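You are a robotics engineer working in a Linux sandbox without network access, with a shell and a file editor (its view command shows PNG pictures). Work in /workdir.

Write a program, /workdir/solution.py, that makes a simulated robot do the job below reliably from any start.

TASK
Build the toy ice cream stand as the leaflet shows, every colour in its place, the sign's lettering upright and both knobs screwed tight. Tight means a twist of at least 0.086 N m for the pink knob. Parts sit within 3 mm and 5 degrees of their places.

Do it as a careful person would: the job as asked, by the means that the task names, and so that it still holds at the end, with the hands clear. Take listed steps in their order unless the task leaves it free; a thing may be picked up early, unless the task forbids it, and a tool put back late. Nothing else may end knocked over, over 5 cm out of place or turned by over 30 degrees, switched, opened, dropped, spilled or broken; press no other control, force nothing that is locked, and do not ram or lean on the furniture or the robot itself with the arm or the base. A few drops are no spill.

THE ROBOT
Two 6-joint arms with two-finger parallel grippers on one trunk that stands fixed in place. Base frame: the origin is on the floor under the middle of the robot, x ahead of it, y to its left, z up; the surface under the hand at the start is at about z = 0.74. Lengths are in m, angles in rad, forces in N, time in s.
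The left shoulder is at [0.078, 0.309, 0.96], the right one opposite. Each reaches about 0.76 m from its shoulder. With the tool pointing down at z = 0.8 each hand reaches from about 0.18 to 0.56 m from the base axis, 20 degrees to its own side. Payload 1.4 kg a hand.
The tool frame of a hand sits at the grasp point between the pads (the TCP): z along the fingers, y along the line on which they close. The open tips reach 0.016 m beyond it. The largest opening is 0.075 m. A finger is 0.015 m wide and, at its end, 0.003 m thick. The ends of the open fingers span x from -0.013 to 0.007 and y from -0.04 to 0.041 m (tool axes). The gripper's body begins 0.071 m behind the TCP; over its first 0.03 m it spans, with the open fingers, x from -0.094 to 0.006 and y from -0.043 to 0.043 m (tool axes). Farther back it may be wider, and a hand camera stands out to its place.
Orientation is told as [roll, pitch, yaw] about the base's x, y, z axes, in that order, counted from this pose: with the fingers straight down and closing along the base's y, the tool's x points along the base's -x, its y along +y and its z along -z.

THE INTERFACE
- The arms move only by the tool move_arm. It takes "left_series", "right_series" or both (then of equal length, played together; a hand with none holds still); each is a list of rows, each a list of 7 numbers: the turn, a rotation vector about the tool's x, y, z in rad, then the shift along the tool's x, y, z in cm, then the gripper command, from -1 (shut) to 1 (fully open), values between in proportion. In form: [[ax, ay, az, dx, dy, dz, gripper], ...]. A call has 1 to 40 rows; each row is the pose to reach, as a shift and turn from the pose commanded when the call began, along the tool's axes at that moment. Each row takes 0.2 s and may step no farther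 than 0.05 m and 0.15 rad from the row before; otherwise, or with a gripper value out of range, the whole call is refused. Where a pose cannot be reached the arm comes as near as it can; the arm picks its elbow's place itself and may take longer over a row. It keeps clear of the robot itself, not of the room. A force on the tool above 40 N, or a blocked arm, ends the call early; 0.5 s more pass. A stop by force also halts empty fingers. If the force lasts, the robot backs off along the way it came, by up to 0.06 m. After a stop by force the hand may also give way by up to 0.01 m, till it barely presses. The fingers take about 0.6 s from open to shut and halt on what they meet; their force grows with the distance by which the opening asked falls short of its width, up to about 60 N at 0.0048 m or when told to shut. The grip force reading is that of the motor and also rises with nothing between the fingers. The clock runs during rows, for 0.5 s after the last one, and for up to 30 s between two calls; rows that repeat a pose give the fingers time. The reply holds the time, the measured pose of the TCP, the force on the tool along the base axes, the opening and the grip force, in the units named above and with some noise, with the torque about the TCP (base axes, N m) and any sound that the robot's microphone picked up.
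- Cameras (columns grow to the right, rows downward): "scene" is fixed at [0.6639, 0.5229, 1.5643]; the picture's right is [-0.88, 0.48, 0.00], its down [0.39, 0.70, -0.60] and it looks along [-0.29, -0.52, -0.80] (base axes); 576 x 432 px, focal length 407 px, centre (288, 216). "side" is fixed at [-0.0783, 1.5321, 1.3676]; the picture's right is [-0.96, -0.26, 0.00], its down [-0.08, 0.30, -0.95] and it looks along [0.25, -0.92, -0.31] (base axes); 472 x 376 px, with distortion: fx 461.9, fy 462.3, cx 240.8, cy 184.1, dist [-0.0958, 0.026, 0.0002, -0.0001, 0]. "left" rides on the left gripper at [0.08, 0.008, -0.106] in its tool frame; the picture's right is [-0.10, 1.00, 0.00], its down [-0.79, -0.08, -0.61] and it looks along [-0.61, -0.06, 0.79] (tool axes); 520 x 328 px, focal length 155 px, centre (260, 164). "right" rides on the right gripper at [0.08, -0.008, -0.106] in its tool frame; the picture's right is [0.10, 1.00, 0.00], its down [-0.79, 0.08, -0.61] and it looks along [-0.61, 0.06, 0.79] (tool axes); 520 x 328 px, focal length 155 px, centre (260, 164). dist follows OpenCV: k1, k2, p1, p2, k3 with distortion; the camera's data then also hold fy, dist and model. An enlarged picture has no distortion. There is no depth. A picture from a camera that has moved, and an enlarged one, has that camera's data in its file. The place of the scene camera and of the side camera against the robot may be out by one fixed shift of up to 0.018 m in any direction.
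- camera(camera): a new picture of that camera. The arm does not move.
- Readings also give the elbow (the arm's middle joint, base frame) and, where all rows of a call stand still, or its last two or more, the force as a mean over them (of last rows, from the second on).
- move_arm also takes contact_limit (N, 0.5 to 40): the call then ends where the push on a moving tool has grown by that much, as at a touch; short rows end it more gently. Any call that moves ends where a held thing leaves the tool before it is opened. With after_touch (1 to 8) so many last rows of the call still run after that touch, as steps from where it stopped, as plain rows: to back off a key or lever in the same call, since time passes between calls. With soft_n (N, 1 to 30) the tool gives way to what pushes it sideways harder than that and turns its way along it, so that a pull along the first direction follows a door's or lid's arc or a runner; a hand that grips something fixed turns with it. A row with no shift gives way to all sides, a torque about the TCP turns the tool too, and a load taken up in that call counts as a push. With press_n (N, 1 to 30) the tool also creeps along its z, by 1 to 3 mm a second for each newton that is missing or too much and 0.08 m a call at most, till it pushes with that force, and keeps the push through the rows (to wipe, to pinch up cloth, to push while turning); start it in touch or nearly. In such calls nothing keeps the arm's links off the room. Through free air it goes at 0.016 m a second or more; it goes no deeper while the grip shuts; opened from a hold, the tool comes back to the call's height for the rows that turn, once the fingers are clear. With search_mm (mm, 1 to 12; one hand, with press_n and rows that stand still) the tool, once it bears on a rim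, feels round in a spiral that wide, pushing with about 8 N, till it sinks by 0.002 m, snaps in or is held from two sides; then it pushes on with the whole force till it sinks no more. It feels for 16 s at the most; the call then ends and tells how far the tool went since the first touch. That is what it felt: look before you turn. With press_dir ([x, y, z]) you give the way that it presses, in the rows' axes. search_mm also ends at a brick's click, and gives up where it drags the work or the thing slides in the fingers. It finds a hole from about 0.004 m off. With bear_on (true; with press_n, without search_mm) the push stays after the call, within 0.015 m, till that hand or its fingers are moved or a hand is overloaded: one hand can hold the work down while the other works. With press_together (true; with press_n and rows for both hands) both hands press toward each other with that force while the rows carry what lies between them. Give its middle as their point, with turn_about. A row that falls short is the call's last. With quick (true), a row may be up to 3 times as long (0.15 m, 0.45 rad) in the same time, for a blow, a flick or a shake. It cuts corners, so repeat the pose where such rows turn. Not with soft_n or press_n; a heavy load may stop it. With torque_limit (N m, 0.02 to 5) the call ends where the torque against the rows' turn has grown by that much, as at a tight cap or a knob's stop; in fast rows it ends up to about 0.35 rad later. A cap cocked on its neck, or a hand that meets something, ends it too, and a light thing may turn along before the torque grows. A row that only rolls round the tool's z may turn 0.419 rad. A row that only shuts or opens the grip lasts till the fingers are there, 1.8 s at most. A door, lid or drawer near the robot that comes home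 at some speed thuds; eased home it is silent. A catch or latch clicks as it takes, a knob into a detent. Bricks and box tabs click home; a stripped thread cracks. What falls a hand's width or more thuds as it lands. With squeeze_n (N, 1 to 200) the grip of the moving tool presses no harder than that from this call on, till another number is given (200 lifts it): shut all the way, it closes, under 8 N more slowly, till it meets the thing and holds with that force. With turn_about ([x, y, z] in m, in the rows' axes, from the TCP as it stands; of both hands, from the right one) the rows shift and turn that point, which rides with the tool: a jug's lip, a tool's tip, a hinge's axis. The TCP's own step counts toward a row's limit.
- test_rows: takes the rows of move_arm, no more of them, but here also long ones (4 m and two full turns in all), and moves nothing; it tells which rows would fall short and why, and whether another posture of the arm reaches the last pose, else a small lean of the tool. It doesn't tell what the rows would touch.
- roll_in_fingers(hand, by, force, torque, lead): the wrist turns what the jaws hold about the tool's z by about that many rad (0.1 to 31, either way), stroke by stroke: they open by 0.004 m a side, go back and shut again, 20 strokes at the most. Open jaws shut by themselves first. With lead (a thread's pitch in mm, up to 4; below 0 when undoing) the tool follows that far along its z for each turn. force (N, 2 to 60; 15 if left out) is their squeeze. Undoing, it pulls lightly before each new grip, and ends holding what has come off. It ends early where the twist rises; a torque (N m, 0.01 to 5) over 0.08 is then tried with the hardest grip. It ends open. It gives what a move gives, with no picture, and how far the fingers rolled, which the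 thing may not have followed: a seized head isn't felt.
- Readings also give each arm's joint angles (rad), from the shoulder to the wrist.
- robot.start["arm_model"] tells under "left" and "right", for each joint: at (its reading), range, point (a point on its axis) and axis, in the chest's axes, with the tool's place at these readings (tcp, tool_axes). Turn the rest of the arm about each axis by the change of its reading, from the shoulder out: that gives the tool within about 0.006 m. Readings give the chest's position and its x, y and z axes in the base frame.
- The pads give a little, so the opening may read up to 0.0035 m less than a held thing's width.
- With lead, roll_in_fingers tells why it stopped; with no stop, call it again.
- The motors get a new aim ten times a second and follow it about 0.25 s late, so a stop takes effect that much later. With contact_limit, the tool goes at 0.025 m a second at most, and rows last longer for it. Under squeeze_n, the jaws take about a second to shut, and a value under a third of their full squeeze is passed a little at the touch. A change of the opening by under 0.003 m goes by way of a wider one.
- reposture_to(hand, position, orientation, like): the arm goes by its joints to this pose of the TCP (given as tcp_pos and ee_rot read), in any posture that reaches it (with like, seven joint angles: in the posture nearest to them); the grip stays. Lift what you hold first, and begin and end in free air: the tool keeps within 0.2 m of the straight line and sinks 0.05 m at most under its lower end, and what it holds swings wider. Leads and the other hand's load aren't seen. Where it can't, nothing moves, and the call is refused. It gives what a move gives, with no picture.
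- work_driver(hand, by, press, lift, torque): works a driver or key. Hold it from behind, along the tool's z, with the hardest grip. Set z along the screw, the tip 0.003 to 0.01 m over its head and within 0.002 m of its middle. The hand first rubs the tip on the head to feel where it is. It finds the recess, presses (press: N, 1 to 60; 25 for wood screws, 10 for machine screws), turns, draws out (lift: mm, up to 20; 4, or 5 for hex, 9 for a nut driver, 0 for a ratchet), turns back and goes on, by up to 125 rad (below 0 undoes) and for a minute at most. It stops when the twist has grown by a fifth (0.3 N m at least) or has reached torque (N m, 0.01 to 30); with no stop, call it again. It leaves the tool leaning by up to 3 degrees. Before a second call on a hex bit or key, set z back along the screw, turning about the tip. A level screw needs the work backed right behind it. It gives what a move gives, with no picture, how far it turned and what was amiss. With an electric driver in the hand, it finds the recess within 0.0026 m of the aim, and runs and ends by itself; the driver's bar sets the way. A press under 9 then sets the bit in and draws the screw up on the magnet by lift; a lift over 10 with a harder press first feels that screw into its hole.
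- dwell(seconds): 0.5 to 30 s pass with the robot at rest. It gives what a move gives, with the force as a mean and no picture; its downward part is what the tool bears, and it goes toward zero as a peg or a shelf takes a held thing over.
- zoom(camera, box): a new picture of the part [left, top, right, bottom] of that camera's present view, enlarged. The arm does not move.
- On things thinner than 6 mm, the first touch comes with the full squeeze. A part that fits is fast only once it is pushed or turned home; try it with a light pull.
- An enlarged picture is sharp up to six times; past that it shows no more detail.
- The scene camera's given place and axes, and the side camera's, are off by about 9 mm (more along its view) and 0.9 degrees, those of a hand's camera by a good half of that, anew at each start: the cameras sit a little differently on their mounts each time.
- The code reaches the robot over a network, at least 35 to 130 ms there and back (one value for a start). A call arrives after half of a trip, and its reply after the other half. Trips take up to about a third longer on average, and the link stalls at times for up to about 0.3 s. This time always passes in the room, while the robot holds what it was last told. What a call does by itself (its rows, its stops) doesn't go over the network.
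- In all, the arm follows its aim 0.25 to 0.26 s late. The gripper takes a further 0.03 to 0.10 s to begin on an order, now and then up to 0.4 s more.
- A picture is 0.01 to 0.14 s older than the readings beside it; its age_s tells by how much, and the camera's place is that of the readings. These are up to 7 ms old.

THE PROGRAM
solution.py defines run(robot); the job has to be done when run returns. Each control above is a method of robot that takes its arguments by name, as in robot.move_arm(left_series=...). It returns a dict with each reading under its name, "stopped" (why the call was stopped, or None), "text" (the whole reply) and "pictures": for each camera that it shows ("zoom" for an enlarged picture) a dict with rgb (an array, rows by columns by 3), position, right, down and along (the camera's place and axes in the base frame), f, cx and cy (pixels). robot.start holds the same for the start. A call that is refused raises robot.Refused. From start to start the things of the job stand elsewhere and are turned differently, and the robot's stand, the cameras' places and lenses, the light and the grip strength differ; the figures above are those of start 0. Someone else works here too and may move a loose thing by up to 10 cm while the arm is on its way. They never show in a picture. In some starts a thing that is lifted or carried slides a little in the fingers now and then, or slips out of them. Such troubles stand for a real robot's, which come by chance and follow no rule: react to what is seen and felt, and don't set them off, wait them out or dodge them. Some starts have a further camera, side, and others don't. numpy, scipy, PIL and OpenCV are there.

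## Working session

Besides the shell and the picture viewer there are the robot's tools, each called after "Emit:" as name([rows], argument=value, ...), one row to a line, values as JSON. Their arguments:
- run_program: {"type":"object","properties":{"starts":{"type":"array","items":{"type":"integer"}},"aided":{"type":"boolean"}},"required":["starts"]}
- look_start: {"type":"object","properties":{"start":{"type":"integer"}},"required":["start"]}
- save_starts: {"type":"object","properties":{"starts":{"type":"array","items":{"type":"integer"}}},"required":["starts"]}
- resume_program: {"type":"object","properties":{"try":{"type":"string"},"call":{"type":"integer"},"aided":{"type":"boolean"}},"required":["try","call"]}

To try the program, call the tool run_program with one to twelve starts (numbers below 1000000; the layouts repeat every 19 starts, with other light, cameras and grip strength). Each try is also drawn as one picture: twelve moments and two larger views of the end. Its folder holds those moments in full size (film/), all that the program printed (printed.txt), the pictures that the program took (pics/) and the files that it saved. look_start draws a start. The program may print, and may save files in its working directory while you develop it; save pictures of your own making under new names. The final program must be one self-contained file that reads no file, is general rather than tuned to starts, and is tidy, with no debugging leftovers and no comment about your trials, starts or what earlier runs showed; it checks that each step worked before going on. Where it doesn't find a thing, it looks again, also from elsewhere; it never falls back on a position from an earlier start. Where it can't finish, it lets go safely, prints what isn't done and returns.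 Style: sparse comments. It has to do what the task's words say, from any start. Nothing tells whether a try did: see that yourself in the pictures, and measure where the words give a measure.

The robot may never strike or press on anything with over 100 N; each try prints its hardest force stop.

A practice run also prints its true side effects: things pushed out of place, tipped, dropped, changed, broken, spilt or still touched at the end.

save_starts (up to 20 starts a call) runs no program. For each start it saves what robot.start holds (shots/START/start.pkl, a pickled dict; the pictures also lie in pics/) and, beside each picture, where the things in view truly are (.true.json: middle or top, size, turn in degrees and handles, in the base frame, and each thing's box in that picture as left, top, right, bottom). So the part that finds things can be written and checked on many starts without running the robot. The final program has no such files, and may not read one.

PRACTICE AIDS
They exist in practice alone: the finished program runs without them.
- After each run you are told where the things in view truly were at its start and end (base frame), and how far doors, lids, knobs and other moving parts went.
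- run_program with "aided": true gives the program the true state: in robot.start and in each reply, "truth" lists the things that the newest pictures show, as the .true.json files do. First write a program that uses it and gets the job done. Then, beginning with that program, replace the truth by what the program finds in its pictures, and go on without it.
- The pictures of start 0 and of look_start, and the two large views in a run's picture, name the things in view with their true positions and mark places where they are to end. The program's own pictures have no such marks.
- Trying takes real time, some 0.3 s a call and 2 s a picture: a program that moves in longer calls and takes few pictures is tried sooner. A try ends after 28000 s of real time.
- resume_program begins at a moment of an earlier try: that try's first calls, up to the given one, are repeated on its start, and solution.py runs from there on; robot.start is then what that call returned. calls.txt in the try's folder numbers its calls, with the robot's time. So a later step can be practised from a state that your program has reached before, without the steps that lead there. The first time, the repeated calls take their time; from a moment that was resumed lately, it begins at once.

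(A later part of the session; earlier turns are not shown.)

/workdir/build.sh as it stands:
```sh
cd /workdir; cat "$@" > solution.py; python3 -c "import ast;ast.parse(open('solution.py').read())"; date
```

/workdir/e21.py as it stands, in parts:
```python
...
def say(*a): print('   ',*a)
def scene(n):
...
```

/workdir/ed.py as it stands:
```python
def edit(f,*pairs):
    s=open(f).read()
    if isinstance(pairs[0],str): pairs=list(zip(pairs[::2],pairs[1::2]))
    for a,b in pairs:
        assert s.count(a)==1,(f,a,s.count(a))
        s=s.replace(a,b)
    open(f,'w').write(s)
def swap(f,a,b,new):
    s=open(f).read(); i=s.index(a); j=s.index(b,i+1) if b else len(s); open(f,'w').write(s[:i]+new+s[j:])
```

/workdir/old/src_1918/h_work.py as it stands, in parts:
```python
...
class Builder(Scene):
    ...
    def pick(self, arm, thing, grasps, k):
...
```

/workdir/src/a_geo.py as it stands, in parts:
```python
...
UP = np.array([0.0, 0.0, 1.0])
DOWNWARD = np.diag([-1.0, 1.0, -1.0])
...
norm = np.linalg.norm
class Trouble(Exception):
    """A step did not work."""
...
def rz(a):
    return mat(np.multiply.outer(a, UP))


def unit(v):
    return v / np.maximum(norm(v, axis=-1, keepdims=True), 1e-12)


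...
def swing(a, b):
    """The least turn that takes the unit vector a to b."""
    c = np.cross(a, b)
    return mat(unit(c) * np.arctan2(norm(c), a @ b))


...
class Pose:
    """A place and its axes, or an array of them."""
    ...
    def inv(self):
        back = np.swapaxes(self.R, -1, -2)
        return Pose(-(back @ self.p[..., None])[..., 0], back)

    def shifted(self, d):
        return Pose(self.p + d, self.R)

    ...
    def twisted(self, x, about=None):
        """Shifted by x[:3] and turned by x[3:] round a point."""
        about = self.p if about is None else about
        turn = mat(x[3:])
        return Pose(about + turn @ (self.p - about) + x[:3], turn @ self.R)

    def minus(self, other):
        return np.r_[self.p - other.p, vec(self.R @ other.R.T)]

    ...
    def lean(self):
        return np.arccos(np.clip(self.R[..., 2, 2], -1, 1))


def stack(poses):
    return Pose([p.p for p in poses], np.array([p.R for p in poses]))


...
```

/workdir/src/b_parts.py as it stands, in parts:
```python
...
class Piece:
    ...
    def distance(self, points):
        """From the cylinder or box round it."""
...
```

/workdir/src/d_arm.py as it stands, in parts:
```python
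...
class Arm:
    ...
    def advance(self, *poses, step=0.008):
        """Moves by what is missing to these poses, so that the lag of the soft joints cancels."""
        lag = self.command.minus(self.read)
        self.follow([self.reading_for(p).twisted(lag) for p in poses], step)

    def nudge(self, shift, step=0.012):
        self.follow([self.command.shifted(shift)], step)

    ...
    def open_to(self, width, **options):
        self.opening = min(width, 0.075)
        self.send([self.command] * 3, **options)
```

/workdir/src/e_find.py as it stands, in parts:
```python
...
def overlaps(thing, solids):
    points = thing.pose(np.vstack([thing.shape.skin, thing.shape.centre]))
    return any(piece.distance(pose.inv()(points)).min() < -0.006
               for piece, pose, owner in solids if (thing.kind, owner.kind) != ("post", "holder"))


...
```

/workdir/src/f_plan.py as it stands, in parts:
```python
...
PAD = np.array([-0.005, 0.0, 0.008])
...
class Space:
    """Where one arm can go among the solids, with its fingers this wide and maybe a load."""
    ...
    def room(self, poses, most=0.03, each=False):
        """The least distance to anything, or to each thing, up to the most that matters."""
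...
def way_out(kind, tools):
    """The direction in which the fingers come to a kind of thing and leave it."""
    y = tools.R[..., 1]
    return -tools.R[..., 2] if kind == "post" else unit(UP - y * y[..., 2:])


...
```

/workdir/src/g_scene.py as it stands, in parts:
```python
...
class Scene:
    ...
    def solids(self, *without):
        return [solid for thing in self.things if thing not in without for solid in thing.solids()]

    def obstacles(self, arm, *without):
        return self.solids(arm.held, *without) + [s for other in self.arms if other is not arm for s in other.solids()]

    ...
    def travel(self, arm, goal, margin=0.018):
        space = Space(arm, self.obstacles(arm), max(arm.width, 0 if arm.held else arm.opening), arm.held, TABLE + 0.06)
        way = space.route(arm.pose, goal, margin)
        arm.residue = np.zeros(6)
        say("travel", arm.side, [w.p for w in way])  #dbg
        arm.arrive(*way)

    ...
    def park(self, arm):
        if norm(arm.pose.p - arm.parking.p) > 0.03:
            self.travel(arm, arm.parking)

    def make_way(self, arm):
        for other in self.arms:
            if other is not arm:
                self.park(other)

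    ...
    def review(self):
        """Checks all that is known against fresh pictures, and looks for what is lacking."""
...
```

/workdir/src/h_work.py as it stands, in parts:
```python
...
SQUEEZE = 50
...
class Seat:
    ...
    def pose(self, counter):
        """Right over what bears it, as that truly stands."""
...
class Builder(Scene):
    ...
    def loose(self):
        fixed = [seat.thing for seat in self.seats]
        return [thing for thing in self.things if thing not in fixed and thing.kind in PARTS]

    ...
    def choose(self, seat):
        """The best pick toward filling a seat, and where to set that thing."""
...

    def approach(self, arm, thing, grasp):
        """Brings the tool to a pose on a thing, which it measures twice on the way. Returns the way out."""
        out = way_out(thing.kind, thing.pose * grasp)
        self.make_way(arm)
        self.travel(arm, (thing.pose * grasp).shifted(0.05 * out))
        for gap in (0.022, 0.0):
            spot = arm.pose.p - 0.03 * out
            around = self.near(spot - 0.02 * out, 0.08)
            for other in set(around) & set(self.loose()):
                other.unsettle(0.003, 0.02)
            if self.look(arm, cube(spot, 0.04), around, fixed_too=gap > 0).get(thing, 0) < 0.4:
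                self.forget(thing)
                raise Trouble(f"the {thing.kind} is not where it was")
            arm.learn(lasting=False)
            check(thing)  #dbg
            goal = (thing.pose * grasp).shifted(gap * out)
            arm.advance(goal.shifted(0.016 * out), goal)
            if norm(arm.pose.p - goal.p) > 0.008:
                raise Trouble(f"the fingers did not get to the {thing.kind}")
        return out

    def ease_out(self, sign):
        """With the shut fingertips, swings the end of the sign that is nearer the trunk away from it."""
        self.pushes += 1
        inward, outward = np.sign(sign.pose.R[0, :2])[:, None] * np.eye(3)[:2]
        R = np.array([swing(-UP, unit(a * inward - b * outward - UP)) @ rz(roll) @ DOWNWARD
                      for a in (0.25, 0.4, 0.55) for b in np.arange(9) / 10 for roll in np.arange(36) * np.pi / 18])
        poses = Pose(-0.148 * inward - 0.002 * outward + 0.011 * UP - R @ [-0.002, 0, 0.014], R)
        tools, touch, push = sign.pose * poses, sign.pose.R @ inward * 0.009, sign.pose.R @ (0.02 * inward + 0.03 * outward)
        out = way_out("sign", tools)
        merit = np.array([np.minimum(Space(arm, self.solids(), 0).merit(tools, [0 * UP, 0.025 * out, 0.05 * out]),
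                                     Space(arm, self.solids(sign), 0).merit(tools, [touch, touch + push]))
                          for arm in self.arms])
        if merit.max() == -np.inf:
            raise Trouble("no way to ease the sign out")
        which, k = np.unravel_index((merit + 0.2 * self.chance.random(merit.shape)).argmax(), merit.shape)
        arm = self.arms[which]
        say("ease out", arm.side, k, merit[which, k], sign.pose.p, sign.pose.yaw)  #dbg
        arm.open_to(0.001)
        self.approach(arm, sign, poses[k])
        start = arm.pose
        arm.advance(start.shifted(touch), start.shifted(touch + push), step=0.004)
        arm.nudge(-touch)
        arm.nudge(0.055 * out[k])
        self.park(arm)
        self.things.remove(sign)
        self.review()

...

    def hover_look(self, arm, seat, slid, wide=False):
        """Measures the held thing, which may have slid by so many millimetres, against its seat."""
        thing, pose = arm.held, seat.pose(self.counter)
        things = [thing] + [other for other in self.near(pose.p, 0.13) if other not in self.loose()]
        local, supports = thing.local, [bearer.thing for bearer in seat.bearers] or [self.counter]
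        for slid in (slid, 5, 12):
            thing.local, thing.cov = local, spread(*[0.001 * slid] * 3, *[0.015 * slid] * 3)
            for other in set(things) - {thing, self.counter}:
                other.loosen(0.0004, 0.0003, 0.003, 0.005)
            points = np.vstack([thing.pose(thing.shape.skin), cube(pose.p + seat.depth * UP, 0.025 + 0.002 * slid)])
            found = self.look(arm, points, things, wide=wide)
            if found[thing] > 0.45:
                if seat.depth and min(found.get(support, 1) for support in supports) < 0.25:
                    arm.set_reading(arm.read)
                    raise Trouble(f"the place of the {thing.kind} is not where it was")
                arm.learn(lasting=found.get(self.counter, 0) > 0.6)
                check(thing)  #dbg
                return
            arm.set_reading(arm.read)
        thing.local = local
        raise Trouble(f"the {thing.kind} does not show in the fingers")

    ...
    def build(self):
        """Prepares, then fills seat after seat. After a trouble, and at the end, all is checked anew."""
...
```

View /workdir/start0/pics/000_side.png

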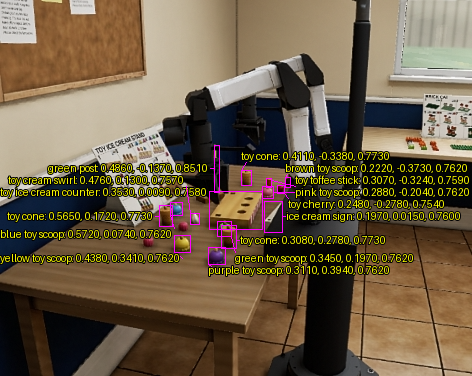

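View /workdir/start0/pics/000_scene.png

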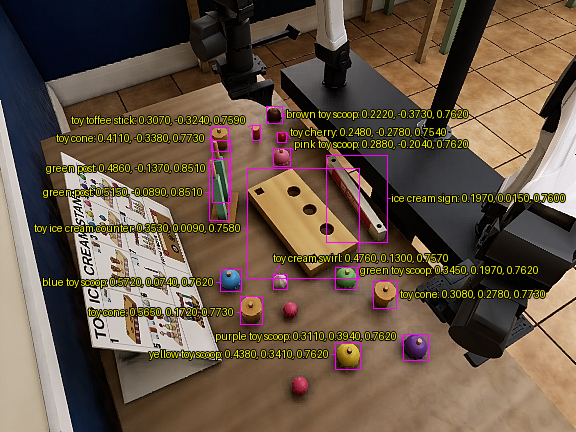

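```bash
cd /workdir; cat > /tmp/p.py <<'E'
from ed import *
f='src/h_work.py'
swap(f,'    def approach(self, arm, thing, grasp):','        self.make_way(arm)\n        self.travel(arm, (thing.pose * grasp)','''    def approach(self, arm, thing, grasp, out):
        """Brings the tool from a direction to a pose on a thing, which it measures twice on the way."""
''')
edit(f,'''did not get to the {thing.kind}")
        return out
''','''did not get to the {thing.kind}")
''')
swap(f,'    def ease_out(self, sign):','    def hover_look(','''    def hooks(self, sign, inward, outward):
        """Ways to set the shut fingertips behind the back corner at one end of the sign, and to push from there."""
        R = np.array([swing(-UP, unit(a * inward - b * outward - UP)) @ rz(roll) @ DOWNWARD
                      for a in np.arange(3, 11) / 10 for b in np.arange(9) / 10 for roll in np.arange(48) * np.pi / 24])
        facing = unit(np.cross(UP, R[..., 0]))
        facing *= np.sign(facing @ inward)[:, None]
        R, facing = (values[abs(facing @ outward - 0.68) < 0.16] for values in (R, facing))
        corner = sign.pose.p - 0.135 * inward - 0.011 * outward + 0.011 * UP
        tools = Pose(corner - 0.011 * facing - R @ [-0.0025, 0, 0.015], R)
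        out, touch, push = -R[..., 2], 0.008 * facing, 0.012 * inward + 0.034 * outward
        for arm in self.arms:
            whole, rest = Space(arm, self.solids(), 0), Space(arm, self.solids(sign), 0)
            merit = np.minimum(whole.merit(tools, [0 * UP, 0.025 * out, 0.05 * out]), rest.merit(tools, [touch, touch + push]))
            merit[whole.room(tools.shifted(0.6 * touch)) < 0.002] = -np.inf
            k = (merit + 0.2 * self.chance.random(len(merit))).argmax()
            yield merit[k] - 100 * corner[0], arm, tools[k], touch[k], push

    def ease_out(self, sign):
        """Swings an end of the sign away from the trunk."""
        self.pushes += 1
        lengthwise, outward = (sign.pose.R * np.sign(sign.pose.R[0])).T[:2]
        hooks = [hook for inward in (lengthwise, -lengthwise) for hook in self.hooks(sign, inward, outward)]
        say("hooks", [(h[1].side, round(h[0], 2)) for h in hooks])  #dbg
        merit, arm, tool, touch, push = max(hooks, key=lambda hook: hook[0])
        if merit == -np.inf:
            raise Trouble("no way to ease the sign out")
        say("ease out", arm.side, merit, sign.pose.p, sign.pose.yaw, touch)  #dbg
        arm.open_to(0.001)
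        self.approach(arm, sign, sign.pose.inv() * tool, -tool.R[:, 2])
        start = arm.pose
        arm.advance(start.shifted(touch), start.shifted(touch + push), step=0.004)
        arm.nudge(-touch)
        arm.nudge(-0.055 * tool.R[:, 2])
        self.park(arm)
        self.things.remove(sign)
        self.review()

    def take(self, pick):
        arm, thing = pick.arm, pick.thing
        arm.opening, out = min(pick.width + pick.grasps.slack, 0.075), way_out(thing.kind, pick.tool)
        self.approach(arm, thing, pick.lean * pick.grasp, out)
        local = arm.pose.inv() * thing.pose * pick.lean
        say("  at grasp", arm.pose.minus(pick.tool) * 1000)  #dbg
        arm.open_to(0, squeeze_n=SQUEEZE)
        say("  width", arm.width, pick.width)  #dbg
        if abs(arm.width - pick.width + 0.001) > 0.006:
            raise Trouble(f"the fingers missed the {thing.kind}")
        local.p[1] -= local(pick.grasp(PAD))[1]
        arm.held, thing.local, thing.parent = thing, local, arm.hand
        self.lift(arm, UP if thing.kind == "post" else out)

    def lift(self, arm, out):
        """Raises the held thing, on a slant if the trunk hangs close over it."""
        if arm.held.pose(arm.held.shape.vertices)[:, 0].min() < 0.19 and arm.held.kind != "post":
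            space = Space(arm, self.obstacles(arm), arm.width, arm.held, 0.0)
            out = max(unit(out + np.outer([0, 0.4, 1, 2.5], [1, 0, 0])),
                      key=lambda way: space.room(stack([arm.pose.shifted(way * d) for d in (0.012, 0.024, 0.035)])).sum())
            say("  slant", out)  #dbg
        arm.nudge(0.035 * out)

''')
edit('src/e_find.py','''    return any(piece.distance(pose.inv()(points)).min() < -0.006
''','''    return any(piece.distance(pose.inv()(points)).min() < -0.006 or norm(owner.centre - thing.centre) < 0.025
''')
E
python3 /tmp/p.py 2>&1 || PYTHONPATH=. python3 /tmp/p.py
cat > e23.py <<'E'
from e21 import *
import lg
lg.say=say
for n in map(int,sys.argv[1:]):
    b,st,seen=scene(n); sign=[t for t in b.things if t.kind=='sign'][0]
    for seat in b.seats:
        if seat.kind=='sign': break
        seat.thing=[t for t in b.loose() if t.kind==seat.kind][0]; seat.thing.local=seat.pose(b.counter)
    class Stop(Exception): pass
    def app(arm,thing,grasp,out):
        global T
        T=thing.pose*grasp; print('   tool',T.p,'z',T.R[:,2],'x',T.R[:,0]); raise Stop
    b.approach=app
    for a in b.arms: a.open_to=lambda *a:None
    for i in range(6):
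        try:
            t0=time.time(); pick,target=b.choose(seat); print(n,pick.arm.side,pick.merit,pick.grasp(PAD),pick.lean.lean,target is seat,time.time()-t0); break
        except Stop:
            inward=-np.sign(sign.pose.inv()(T.p)[0])*np.eye(3)[0]; outward=np.sign(sign.pose.R[0,1])*np.eye(3)[1]
            c=sign.pose(inward*0.06); a=-0.032/0.195*np.cross(inward,outward)[2]
            sign.local=sign.local.twisted(np.r_[sign.pose.R@inward*0.012,0,0,a],c); print('  %.0fs'%(time.time()-t0))
E
OMP_NUM_THREADS=1 timeout 500 python3 e23.py 0 13 17
```

```text
    hooks [('left', np.float64(-inf)), ('right', np.float64(-inf)), ('left', np.float64(-18.14)), ('right', np.float64(-inf))]
    ease out left -18.13639412440667 [0.197 0.015 0.74 ] -1.6755160819145565 [ 0.0038 -0.0071  0.    ]
   tool [0.1976 0.164  0.7655] z [-0.3043 -0.3278 -0.8944] x [-0.7974 -0.4261  0.4274]
  5s
0 left 2.667528326745018 [-0.03   0.     0.022] 0.1499999999999988 True 4.538640975952148
    hooks [('left', np.float64(-inf)), ('right', np.float64(-16.24)), ('left', np.float64(-17.6)), ('right', np.float64(-inf))]
    ease out right -16.244511695248686 [0.198 0.052 0.74 ] -1.6231562043547263 [ 0.0048  0.0064 -0.    ]
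   tool [ 0.1794 -0.096   0.764 ] z [-0.5101  0.4063 -0.7581] x [-0.6042  0.4581  0.652 ]
  4s
    hooks [('left', np.float64(-16.74)), ('right', np.float64(-inf)), ('left', np.float64(-inf)), ('right', np.float64(-19.24))]
    ease out left -16.744823765426034 [0.2085 0.0643 0.74  ] -1.4590536402521623 [ 0.0059 -0.0054  0.    ]
   tool [0.1812 0.2097 0.7636] z [-0.5377 -0.4263 -0.7274] x [-0.4949 -0.5389  0.6817]
  5s
13 left 3.0608971919763794 [0.    0.    0.022] 0.1499999999999988 True 3.777104377746582
    hooks [('left', np.float64(-inf)), ('right', np.float64(-16.26)), ('left', np.float64(-17.02)), ('right', np.float64(-inf))]
    ease out right -16.264380909338936 [ 0.194 -0.093  0.74 ] -1.6057029118347832 [ 0.0047  0.0065 -0.    ]
   tool [ 0.1779 -0.2423  0.7637] z [-0.4989  0.4588 -0.7352] x [-0.5992  0.4302  0.6751]
  3s
17 right 2.317717579159356 [0.    0.    0.022] 0.27000000000000035 True 3.4474639892578125
```

```bash
cd /workdir; cat > exp.py <<'E'
@guarded
def run(robot):
    Builder(robot).build()
E
bash build.sh src/[a-w]_*.py src/x_dev.py exp.py; df -h /workdir | tail -1; du -sh runs
```

```text
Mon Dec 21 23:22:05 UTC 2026
/dev/vda        252G  3.9G   78G   5% /
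2.1G	runs
```

Emit:
run_program(starts=[38,51,55,47,42,50])

```text
start 38: the program ran to its end; ended at 1083 s after 734 calls; force stops 0; side effects: none; picture: runs/028_start38/film.png
truly, at the start (base frame, m): toy ice cream counter middle [0.353, 0.009, 0.758], turned -86.0 degrees; toy cone middle [0.565, 0.172, 0.773], turned -76.0 degrees; pink toy scoop middle [0.288, -0.204, 0.762], turned 14.0 degrees; brown toy scoop middle [0.222, -0.373, 0.762], turned -62.0 degrees; toy cream swirl middle [0.476, 0.13, 0.757], turned -176.0 degrees; toy cone middle [0.411, -0.338, 0.773], turned 139.0 degrees; yellow toy scoop middle [0.438, 0.341, 0.762], turned -159.0 degrees; green toy scoop middle [0.345, 0.197, 0.762], turned -71.0 degrees; toy cherry middle [0.248, -0.278, 0.754], turned 32.0 degrees; toy cone middle [0.308, 0.278, 0.773], turned 123.0 degrees; blue toy scoop middle [0.572, 0.074, 0.762], turned -83.0 degrees; purple toy scoop middle [0.311, 0.394, 0.762], turned 85.0 degrees; toy toffee stick middle [0.307, -0.324, 0.759], turned 110.0 degrees; green post middle [0.515, -0.089, 0.851], turned -121.0 degrees; green post middle [0.486, -0.137, 0.851], turned -121.0 degrees; ice cream sign middle [0.197, 0.015, 0.76], turned -96.0 degrees
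truly, at the end (base frame, m): toy ice cream counter middle [0.353, 0.009, 0.758], turned -86.0 degrees; toy cone middle [0.33, -0.064, 0.791], turned -151.0 degrees; pink toy scoop middle [0.32, 0.077, 0.836], turned -72.0 degrees; brown toy scoop middle [0.32, 0.077, 0.87], turned -148.0 degrees; toy cream swirl middle [0.32, 0.077, 0.899], turned 107.0 degrees; toy cone middle [0.32, 0.077, 0.791], turned 121.0 degrees; yellow toy scoop middle [0.326, 0.006, 0.836], turned 115.0 degrees; green toy scoop middle [0.326, 0.006, 0.87], turned -150.0 degrees; toy cherry middle [0.326, 0.007, 0.895], turned 126.0 degrees; toy cone middle [0.325, 0.007, 0.791], turned 35.0 degrees; blue toy scoop middle [0.33, -0.064, 0.836], turned -166.0 degrees; purple toy scoop middle [0.33, -0.063, 0.87], turned 28.0 degrees; toy toffee stick middle [0.33, -0.063, 0.901], turned 24.0 degrees; green post middle [0.406, -0.106, 0.864], turned -86.0 degrees; green post middle [0.391, 0.13, 0.864], turned -86.0 degrees; ice cream sign middle [0.219, 0.036, 0.76], turned -83.0 degrees
Trouble: the cone is not where it was
Trouble: no free way for the left arm
Trouble: stopped in row 7 (right hand): the held thing left the tool; the commanded pose is now the measured one
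Trouble: no free way for the right arm
Trouble: no free way for the right arm
Trouble: no free way for the right arm
Trouble: no free way for the right arm
Trouble: no free way for the right arm
Trouble: no free way for the right arm
Trouble: no free way for the right arm
Trouble: no free way for the right arm
Not done: sign, knob, knob.

start 51: the program ran to its end; ended at 1221 s after 1286 calls; force stops 0; side effects: none; picture: runs/028_start51/film.png
truly, at the start (base frame, m): toy ice cream counter middle [0.444, 0.004, 0.758], turned 10.0 degrees; toy cone middle [0.271, 0.403, 0.773], turned -2.0 degrees; pink toy scoop middle [0.231, -0.228, 0.762], turned -102.0 degrees; brown toy scoop middle [0.345, -0.361, 0.762], turned 107.0 degrees; toy cream swirl middle [0.515, 0.164, 0.757], turned 146.0 degrees; toy cone middle [0.35, -0.286, 0.773], turned 35.0 degrees; yellow toy scoop middle [0.303, 0.175, 0.762], turned -60.0 degrees; green toy scoop middle [0.239, 0.327, 0.762], turned -148.0 degrees; toy cherry middle [0.41, -0.285, 0.754], turned 90.0 degrees; toy cone middle [0.439, 0.149, 0.773], turned 173.0 degrees; blue toy scoop middle [0.509, -0.372, 0.762], turned 133.0 degrees; purple toy scoop middle [0.514, 0.333, 0.762], turned -16.0 degrees; toy toffee stick middle [0.328, -0.206, 0.759], turned -153.0 degrees; green post middle [0.458, -0.143, 0.851], turned -121.0 degrees; green post middle [0.429, -0.191, 0.851], turned -121.0 degrees; ice cream sign middle [0.198, 0.052, 0.76], turned -93.0 degrees
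truly, at the end (base frame, m): toy ice cream counter middle [0.444, 0.004, 0.758], turned 10.0 degrees; toy cone middle [0.517, -0.012, 0.791], turned 22.0 degrees; pink toy scoop middle [0.379, -0.035, 0.836], turned 19.0 degrees; brown toy scoop middle [0.38, -0.035, 0.87], turned 140.0 degrees; toy cream swirl middle [0.485, -0.111, 0.751], turned 146.0 degrees; toy cone middle [0.448, -0.023, 0.791], turned 44.0 degrees; yellow toy scoop middle [0.448, -0.023, 0.836], turned 156.0 degrees; green toy scoop middle [0.448, -0.023, 0.87], turned 87.0 degrees; toy cherry middle [0.266, -0.095, 0.754], turned -104.0 degrees; toy cone middle [0.379, -0.035, 0.791], turned -176.0 degrees; blue toy scoop middle [0.518, -0.012, 0.836], turned 74.0 degrees; purple toy scoop middle [0.518, -0.012, 0.87], turned -68.0 degrees; toy toffee stick middle [0.266, -0.364, 0.759], turned -153.0 degrees; green post middle [0.334, -0.301, 0.846], turned -91.0 degrees; green post middle [0.266, -0.153, 0.846], turned 176.0 degrees; ice cream sign middle [0.198, 0.052, 0.76], turned -93.0 degrees
Trouble: the cone is not where it was
Trouble: the swirl did not stay where it was set
Trouble: no free way for the right arm
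Trouble: no way to bring the swirl
Trouble: no way to bring the swirl
Trouble: no way to bring the swirl
Trouble: no way to bring the swirl
Trouble: no way to bring the swirl
Trouble: no way to bring the swirl
Trouble: no way to bring the swirl
Trouble: no way to bring the swirl
Not done: swirl, cherry, toffee, post, post, sign, knob, knob.

start 55: the program ran to its end; ended at 1777 s after 1260 calls; force stops 0; side effects: none; picture: runs/028_start55/film.png
truly, at the start (base frame, m): toy ice cream counter middle [0.365, -0.097, 0.758], turned -99.0 degrees; toy cone middle [0.503, 0.114, 0.773], turned -175.0 degrees; pink toy scoop middle [0.253, -0.29, 0.762], turned 52.0 degrees; brown toy scoop middle [0.289, -0.424, 0.762], turned -45.0 degrees; toy cream swirl middle [0.397, 0.194, 0.757], turned -118.0 degrees; toy cone middle [0.529, -0.02, 0.773], turned -159.0 degrees; yellow toy scoop middle [0.555, 0.22, 0.762], turned -21.0 degrees; green toy scoop middle [0.212, 0.11, 0.762], turned 33.0 degrees; toy cherry middle [0.415, -0.36, 0.754], turned 75.0 degrees; toy cone middle [0.572, 0.097, 0.773], turned -81.0 degrees; blue toy scoop middle [0.537, -0.111, 0.762], turned 179.0 degrees; purple toy scoop middle [0.254, 0.229, 0.762], turned 155.0 degrees; toy toffee stick middle [0.445, -0.421, 0.759], turned 145.0 degrees; green post middle [0.533, -0.217, 0.851], turned -92.0 degrees; green post middle [0.531, -0.272, 0.851], turned -92.0 degrees; ice cream sign middle [0.194, -0.093, 0.76], turned -92.0 degrees
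truly, at the end (base frame, m): toy ice cream counter middle [0.365, -0.097, 0.758], turned -99.0 degrees; toy cone middle [0.338, -0.092, 0.791], turned 82.0 degrees; pink toy scoop middle [0.348, -0.023, 0.836], turned 65.0 degrees; brown toy scoop middle [0.347, -0.023, 0.87], turned 140.0 degrees; toy cream swirl middle [0.347, -0.023, 0.899], turned -119.0 degrees; toy cone middle [0.348, -0.023, 0.791], turned 127.0 degrees; yellow toy scoop middle [0.338, -0.093, 0.836], turned -83.0 degrees; green toy scoop middle [0.338, -0.093, 0.87], turned 38.0 degrees; toy cherry middle [0.338, -0.093, 0.895], turned -159.0 degrees; toy cone middle [0.326, -0.162, 0.791], turned -156.0 degrees; blue toy scoop middle [0.326, -0.162, 0.836], turned -122.0 degrees; purple toy scoop middle [0.326, -0.162, 0.87], turned 167.0 degrees; toy toffee stick middle [0.326, -0.162, 0.901], turned 44.0 degrees; green post middle [0.391, -0.221, 0.864], turned 170.0 degrees; green post middle [0.428, 0.013, 0.864], turned 80.0 degrees; ice cream sign middle [0.409, -0.104, 0.938], turned -99.0 degrees
Trouble: the post does not go in
Trouble: the post does not sit right
Trouble: stopped in row 4 (right hand): the held thing left the tool; the commanded pose is now the measured one
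Trouble: the fingers did not get to the sign
Trouble: the fingers did not get to the sign
The stand is built and both knobs are tight.

start 47: the program ran to its end; ended at 1034 s after 907 calls; force stops 0; side effects: none; picture: runs/028_start47/film.png
truly, at the start (base frame, m): toy ice cream counter middle [0.417, -0.047, 0.758], turned -87.0 degrees; toy cone middle [0.443, 0.218, 0.773], turned 102.0 degrees; pink toy scoop middle [0.322, -0.384, 0.762], turned 38.0 degrees; brown toy scoop middle [0.279, -0.221, 0.762], turned -12.0 degrees; toy cream swirl middle [0.519, 0.28, 0.757], turned -152.0 degrees; toy cone middle [0.595, 0.081, 0.773], turned -11.0 degrees; yellow toy scoop middle [0.598, 0.146, 0.762], turned 176.0 degrees; green toy scoop middle [0.263, 0.179, 0.762], turned -49.0 degrees; toy cherry middle [0.319, -0.305, 0.754], turned 169.0 degrees; toy cone middle [0.359, 0.221, 0.773], turned -100.0 degrees; blue toy scoop middle [0.462, -0.404, 0.762], turned 128.0 degrees; purple toy scoop middle [0.317, 0.325, 0.762], turned -22.0 degrees; toy toffee stick middle [0.242, -0.045, 0.759], turned 35.0 degrees; green post middle [0.567, -0.2, 0.851], turned -110.0 degrees; green post middle [0.548, -0.252, 0.851], turned -110.0 degrees; ice cream sign middle [0.285, -0.03, 0.76], turned -90.0 degrees
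truly, at the end (base frame, m): toy ice cream counter middle [0.417, -0.047, 0.758], turned -87.0 degrees; toy cone middle [0.386, 0.021, 0.791], turned 12.0 degrees; pink toy scoop middle [0.386, 0.021, 0.836], turned 124.0 degrees; brown toy scoop middle [0.386, 0.022, 0.87], turned -40.0 degrees; toy cream swirl middle [0.386, 0.021, 0.899], turned 121.0 degrees; toy cone middle [0.393, -0.118, 0.791], turned -103.0 degrees; yellow toy scoop middle [0.389, -0.049, 0.836], turned 46.0 degrees; green toy scoop middle [0.389, -0.049, 0.87], turned 16.0 degrees; toy cherry middle [0.389, -0.048, 0.895], turned 68.0 degrees; toy cone middle [0.389, -0.049, 0.791], turned 173.0 degrees; blue toy scoop middle [0.393, -0.119, 0.836], turned 64.0 degrees; purple toy scoop middle [0.393, -0.119, 0.87], turned -131.0 degrees; toy toffee stick middle [0.393, -0.119, 0.901], turned -54.0 degrees; green post middle [0.468, -0.162, 0.864], turned -87.0 degrees; green post middle [0.456, 0.073, 0.864], turned -89.0 degrees; ice cream sign middle [0.462, -0.044, 0.938], turned -87.0 degrees
Trouble: no way to set the sign as it is held
Trouble: no way to bring the knob
Trouble: no way to bring the knob
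Trouble: no way to bring the knob
Trouble: no way to bring the knob
Trouble: no way to bring the knob
Trouble: no way to bring the knob
Trouble: no way to bring the knob
Trouble: no way to bring the knob
Not done: knob.

start 42: the program ran to its end; ended at 1410 s after 905 calls; force stops 0; side effects: none; picture: runs/028_start42/film.png
truly, at the start (base frame, m): toy ice cream counter middle [0.476, 0.015, 0.758], turned -6.0 degrees; toy cone middle [0.572, 0.156, 0.773], turned 50.0 degrees; pink toy scoop middle [0.338, -0.186, 0.762], turned 2.0 degrees; brown toy scoop middle [0.479, -0.181, 0.762], turned -79.0 degrees; toy cream swirl middle [0.478, 0.314, 0.757], turned 72.0 degrees; toy cone middle [0.505, -0.269, 0.773], turned 165.0 degrees; yellow toy scoop middle [0.381, 0.144, 0.762], turned 2.0 degrees; green toy scoop middle [0.288, 0.217, 0.762], turned 11.0 degrees; toy cherry middle [0.406, -0.401, 0.754], turned -104.0 degrees; toy cone middle [0.249, 0.309, 0.773], turned 57.0 degrees; blue toy scoop middle [0.313, -0.384, 0.762], turned 0.0 degrees; purple toy scoop middle [0.59, 0.334, 0.762], turned 18.0 degrees; toy toffee stick middle [0.473, -0.103, 0.759], turned 178.0 degrees; green post middle [0.632, -0.124, 0.851], turned -125.0 degrees; green post middle [0.6, -0.17, 0.851], turned -125.0 degrees; ice cream sign middle [0.288, -0.097, 0.76], turned -90.0 degrees
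truly, at the end (base frame, m): toy ice cream counter middle [0.476, 0.015, 0.758], turned -6.0 degrees; toy cone middle [0.472, -0.013, 0.791], turned 56.0 degrees; pink toy scoop middle [0.403, -0.005, 0.836], turned -3.0 degrees; brown toy scoop middle [0.403, -0.005, 0.87], turned -47.0 degrees; toy cream swirl middle [0.403, -0.005, 0.899], turned 97.0 degrees; toy cone middle [0.403, -0.005, 0.791], turned 160.0 degrees; yellow toy scoop middle [0.472, -0.013, 0.836], turned 19.0 degrees; green toy scoop middle [0.472, -0.013, 0.87], turned 57.0 degrees; toy cherry middle [0.472, -0.013, 0.895], turned 70.0 degrees; toy cone middle [0.542, -0.02, 0.791], turned -71.0 degrees; blue toy scoop middle [0.542, -0.021, 0.836], turned 99.0 degrees; purple toy scoop middle [0.543, -0.021, 0.87], turned -25.0 degrees; toy toffee stick middle [0.543, -0.021, 0.901], turned 128.0 degrees; green post middle [0.598, 0.047, 0.864], turned 171.0 degrees; green post middle [0.363, 0.072, 0.864], turned 172.0 degrees; ice cream sign middle [0.481, 0.06, 0.938], turned -6.0 degrees
Trouble: stopped in row 3 (right hand): the held thing left the tool; the commanded pose is now the measured one
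The stand is built and both knobs are tight.

start 50: the program ran to its end; ended at 1573 s after 1017 calls; force stops 0; side effects: none; picture: runs/028_start50/film.png
truly, at the start (base frame, m): toy ice cream counter middle [0.458, -0.115, 0.758], turned -89.0 degrees; toy cone middle [0.504, 0.342, 0.773], turned 61.0 degrees; pink toy scoop middle [0.514, -0.426, 0.762], turned -28.0 degrees; brown toy scoop middle [0.414, -0.359, 0.762], turned 5.0 degrees; toy cream swirl middle [0.472, 0.277, 0.757], turned -94.0 degrees; toy cone middle [0.693, -0.159, 0.773], turned -56.0 degrees; yellow toy scoop middle [0.664, 0.247, 0.762], turned 24.0 degrees; green toy scoop middle [0.311, 0.109, 0.762], turned 61.0 degrees; toy cherry middle [0.297, -0.194, 0.754], turned 145.0 degrees; toy cone middle [0.492, 0.103, 0.773], turned -16.0 degrees; blue toy scoop middle [0.689, -0.332, 0.762], turned 98.0 degrees; purple toy scoop middle [0.427, 0.19, 0.762], turned 24.0 degrees; toy toffee stick middle [0.472, -0.304, 0.759], turned 27.0 degrees; green post middle [0.585, -0.292, 0.851], turned -90.0 degrees; green post middle [0.585, -0.348, 0.851], turned -90.0 degrees; ice cream sign middle [0.357, -0.108, 0.76], turned -89.0 degrees
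truly, at the end (base frame, m): toy ice cream counter middle [0.458, -0.115, 0.758], turned -89.0 degrees; toy cone middle [0.429, -0.045, 0.791], turned -31.0 degrees; pink toy scoop middle [0.429, -0.046, 0.836], turned -20.0 degrees; brown toy scoop middle [0.429, -0.045, 0.87], turned -58.0 degrees; toy cream swirl middle [0.429, -0.045, 0.899], turned -77.0 degrees; toy cone middle [0.432, -0.185, 0.791], turned -129.0 degrees; yellow toy scoop middle [0.431, -0.116, 0.836], turned 27.0 degrees; green toy scoop middle [0.431, -0.116, 0.87], turned 8.0 degrees; toy cherry middle [0.431, -0.115, 0.895], turned -10.0 degrees; toy cone middle [0.431, -0.115, 0.791], turned -90.0 degrees; blue toy scoop middle [0.432, -0.185, 0.836], turned 136.0 degrees; purple toy scoop middle [0.432, -0.185, 0.87], turned -42.0 degrees; toy toffee stick middle [0.432, -0.185, 0.901], turned 49.0 degrees; green post middle [0.501, 0.004, 0.864], turned -90.0 degrees; green post middle [0.505, -0.232, 0.864], turned -90.0 degrees; ice cream sign middle [0.503, -0.114, 0.938], turned -89.0 degrees
Trouble: the cone is not where it was
Trouble: the right arm fell short
Trouble: no way to set the sign as it is held
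Trouble: no way to set the sign as it is held
The stand is built and both knobs are tight.
```

```bash
cd /workdir; for n in 38 51 55 47 42 50; do tail -1 runs/028_start$n/dbg.txt; done; grep -n "choose\|TROUBLE\|STASH" runs/028_start38/dbg.txt | cut -c1-150 | tail -32; echo; awk '/hooks/{f=1} f' runs/028_start38/dbg.txt | grep -v "register\|final\|hand off" | cut -c1-230 | head -50
```

```text
[734 1083] real 2375 s
[1286 1221] real 3072 s
[1260 1772] real 4478 s
[907 995] real 2618 s
[905 1407] real 3578 s
[1017 1571] real 3861 s
188:[263 321] choose blue left 4.2 tilt 20 grip [ 0.  0. 21.] lean 0.00  [ 0.3 -0.   0.8]
202:[284 354] STASH m08 call 284
203:[284 354] choose brown right 3.3 tilt 15 grip [ 0.  0. 17.] lean 0.00  [0.3 0.1 0.8]
219:[304 388] STASH m09 call 304
220:[304 388] choose green left 4.2 tilt 20 grip [ 0.  0. 21.] lean 0.00  [0.3 0.  0.8]
235:[326 438] STASH m10 call 326
236:[326 438] choose purple left 4.2 tilt 20 grip [ 0.  0. 21.] lean 0.00  [ 0.3 -0.   0.8]
237:[326 438] TROUBLE no free way for the left arm
270:[396 484] STASH m11 call 396
271:[396 484] choose purple left 4.2 tilt 20 grip [ 0.  0. 21.] lean 0.00  [ 0.3 -0.   0.8]
285:[417 524] STASH m12 call 417
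286:[417 524] choose swirl left 2.7 tilt 0 grip [ 0.  0. 17.] lean 0.00  [0.3 0.1 0.9]
300:[438 557] STASH m13 call 438
301:[438 557] choose cherry right 3.1 tilt 10 grip [ 0.  0. 19.] lean 0.00  [0.3 0.  0.9]
316:[460 592] STASH m14 call 460
317:[460 592] choose toffee right 4.7 tilt 20 grip [ 0.  0. 22.] lean 0.00  [ 0.3 -0.   0.9]
331:[481 624] STASH m15 call 481
332:[481 624] choose post right 4.3 tilt 35 grip [  0.   0. 140.] lean 0.00  [0.4 0.2 0.8]
346:[502 654] STASH m16 call 502
347:[502 654] choose post right 4.4 tilt 30 grip [  0.   0. 140.] lean 0.00  [ 0.4 -0.1  0.8]
361:[523 681] STASH m17 call 523
366:[525 692] TROUBLE stopped in row 7 (right hand): the held thing left the tool; the commanded pose is now the measured one
393:[580 726] STASH m18 call 580
458:[715 862] choose sign right 3.0 tilt 35 grip [ 0.  0. 22.] lean 0.15  [0.4 0.  0.9]
465:[723 900] TROUBLE no free way for the right arm
466:[724 924] TROUBLE no free way for the right arm
467:[725 940] TROUBLE no free way for the right arm
468:[726 958] TROUBLE no free way for the right arm
469:[727 975] TROUBLE no free way for the right arm
470:[728 997] TROUBLE no free way for the right arm
471:[729 1017] TROUBLE no free way for the right arm
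472:[730 1039] TROUBLE no free way for the right arm

[523 681] hooks [('left', -inf), ('right', -13.33), ('left', -16.09), ('right', -inf)]
[523 681] ease out right -13.334086942888877 [0.1754 0.0395 0.7399] 1.4630182776586218 [ 0.0058  0.0056 -0.    ]
[524 690] travel right [array([ 0.294, -0.091,  0.887]), array([ 0.172, -0.128,  0.802])]
[525 692]    >> move_arm stopped in row 7 (right hand): the held thing left the tool; the commanded pose is now the measured one
[525 692] TROUBLE stopped in row 7 (right hand): the held thing left the tool; the commanded pose is now the measured one
[525 692] travel right [array([ 0.177, -0.415,  0.987]), array([ 0.11, -0.54,  1.  ])]
[542 697] counter 0.43 0.65 [0.3313 0.0325 0.74  ] -1.5010710771816793
[542 697] beliefs sig:0.9/11 pos:0.7/85 pos:0.7/82 blu:0.5/64 pur:0.7/64 gre:0.4/38 pin:0.0/0 yel:0.0/0 bro:0.4/66 che:0.7/77 tof:1.0/88 kno:1.0/61 kno:1.0/54 con:0.0/0 con:0.0/0 swi:1.0/54 con:0.1/50
[542 697] travel left [array([0.249, 0.342, 1.03 ])]
[549 701] travel left [array([0.337, 0.139, 1.03 ])]
[557 705] travel left [array([0.428, 0.334, 1.03 ])]
[559 708] travel left [array([0.24, 0.42, 1.  ])]
[560 712] travel right [array([ 0.282, -0.315,  1.03 ])]
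[568 716] travel right [array([ 0.341, -0.088,  1.03 ])]
[577 719] travel right [array([ 0.475, -0.281,  1.03 ])]
[579 722] travel right [array([ 0.11, -0.54,  1.  ])]
[580 726] beliefs sig:3.3/29 pos:3.3/73 pos:3.1/76 blu:0.9/73 pur:2.5/67 gre:1.8/69 pin:0.5/77 yel:0.5/82 bro:1.9/72 che:3.0/66 tof:3.4/83 kno:2.6/65 kno:2.5/62 con:0.0/0 con:0.0/0 swi:3.6/70 con:0.1/50
[580 726] STASH m18 call 580
[580 726] hooks [('left', -inf), ('right', -13.31), ('left', -16.03), ('right', -inf)]
[580 726] ease out right -13.309554491420798 [0.1754 0.0395 0.7399] 1.4630182776586218 [ 0.0058  0.0056 -0.    ]
[581 736] travel right [array([ 0.169, -0.33 ,  0.91 ]), array([ 0.172, -0.128,  0.802])]
[584 740]   look sign:0.87[78, 6] hand [ 0.7  0.   0.  -1.4  0.2 -1. ]
[586 742]   look sign:0.86[74] hand [ 0.1 -0.1 -0.5 -2.7  0.1  0.4]
[590 749] travel right [array([ 0.188, -0.253,  0.91 ]), array([ 0.11, -0.54,  1.  ])]
[607 754] counter 0.43 0.65 [0.3313 0.0325 0.74  ] -1.50102693770104
[607 754] find sign  0.00 None None
[607 754] travel left [array([0.251, 0.33 , 1.03 ])]
[614 761] travel left [array([0.348, 0.159, 1.03 ])]
[622 765] travel left [array([0.445, 0.292, 1.03 ])]
[624 768] travel left [array([0.24, 0.42, 1.  ])]
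[625 773] travel right [array([ 0.269, -0.299,  1.03 ])]
[633 776] travel right [array([ 0.353, -0.147,  1.03 ])]
[642 779] travel right [array([ 0.434, -0.313,  1.03 ])]
[650 782] travel right [array([ 0.11, -0.54,  1.  ])]
[651 788] beliefs pos:2.9/74 pos:4.1/70 blu:0.9/75 pur:2.4/67 gre:1.8/65 pin:0.5/74 yel:0.3/77 bro:1.7/70 che:2.9/71 tof:3.4/85 kno:2.3/69 kno:2.8/62 con:0.0/0 con:0.0/0 swi:3.5/67 con:0.1/46
[651 788] find sign  0.48 [0.1869 0.0534 0.7401] lean 0.00
[651 788] hooks [('left', -inf), ('right', -15.54), ('left', -16.0), ('right', -inf)]
[651 788] ease out right -15.539801455919417 [0.1869 0.0534 0.7401] 1.5556031593660362 [ 0.0053  0.006  -0.    ]
[652 815] travel right [array([ 0.159, -0.293,  0.934]), array([ 0.181, -0.121,  0.807])]
[654 819]   look sign:0.73[80] hand [ 0.051   0.2515  0.4457  0.313   0.0523 -0.1224]
[656 821]   look sign:0.65[79] hand [-0.   0.1  0.9  1.7  1.4 -1.1]
[660 828] travel right [array([ 0.171, -0.422,  0.951]), array([ 0.11, -0.54,  1.  ])]
[677 832] counter 0.43 0.66 [0.3313 0.0325 0.74  ] -1.501098916253683
[677 832] find sign  0.32 [0.2009 0.063  0.74  ] lean 0.00
[677 832] travel left [array([0.272, 0.293, 1.03 ])]
[685 839] travel left [array([0.307, 0.096, 1.03 ])]
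[695 842] travel left [array([0.447, 0.307, 1.03 ])]
[697 846] travel left [array([0.24, 0.42, 1.  ])]
[698 850] travel right [array([ 0.264, -0.27 ,  1.03 ])]
[706 853] travel right [array([ 0.448, -0.273,  1.03 ])]
```

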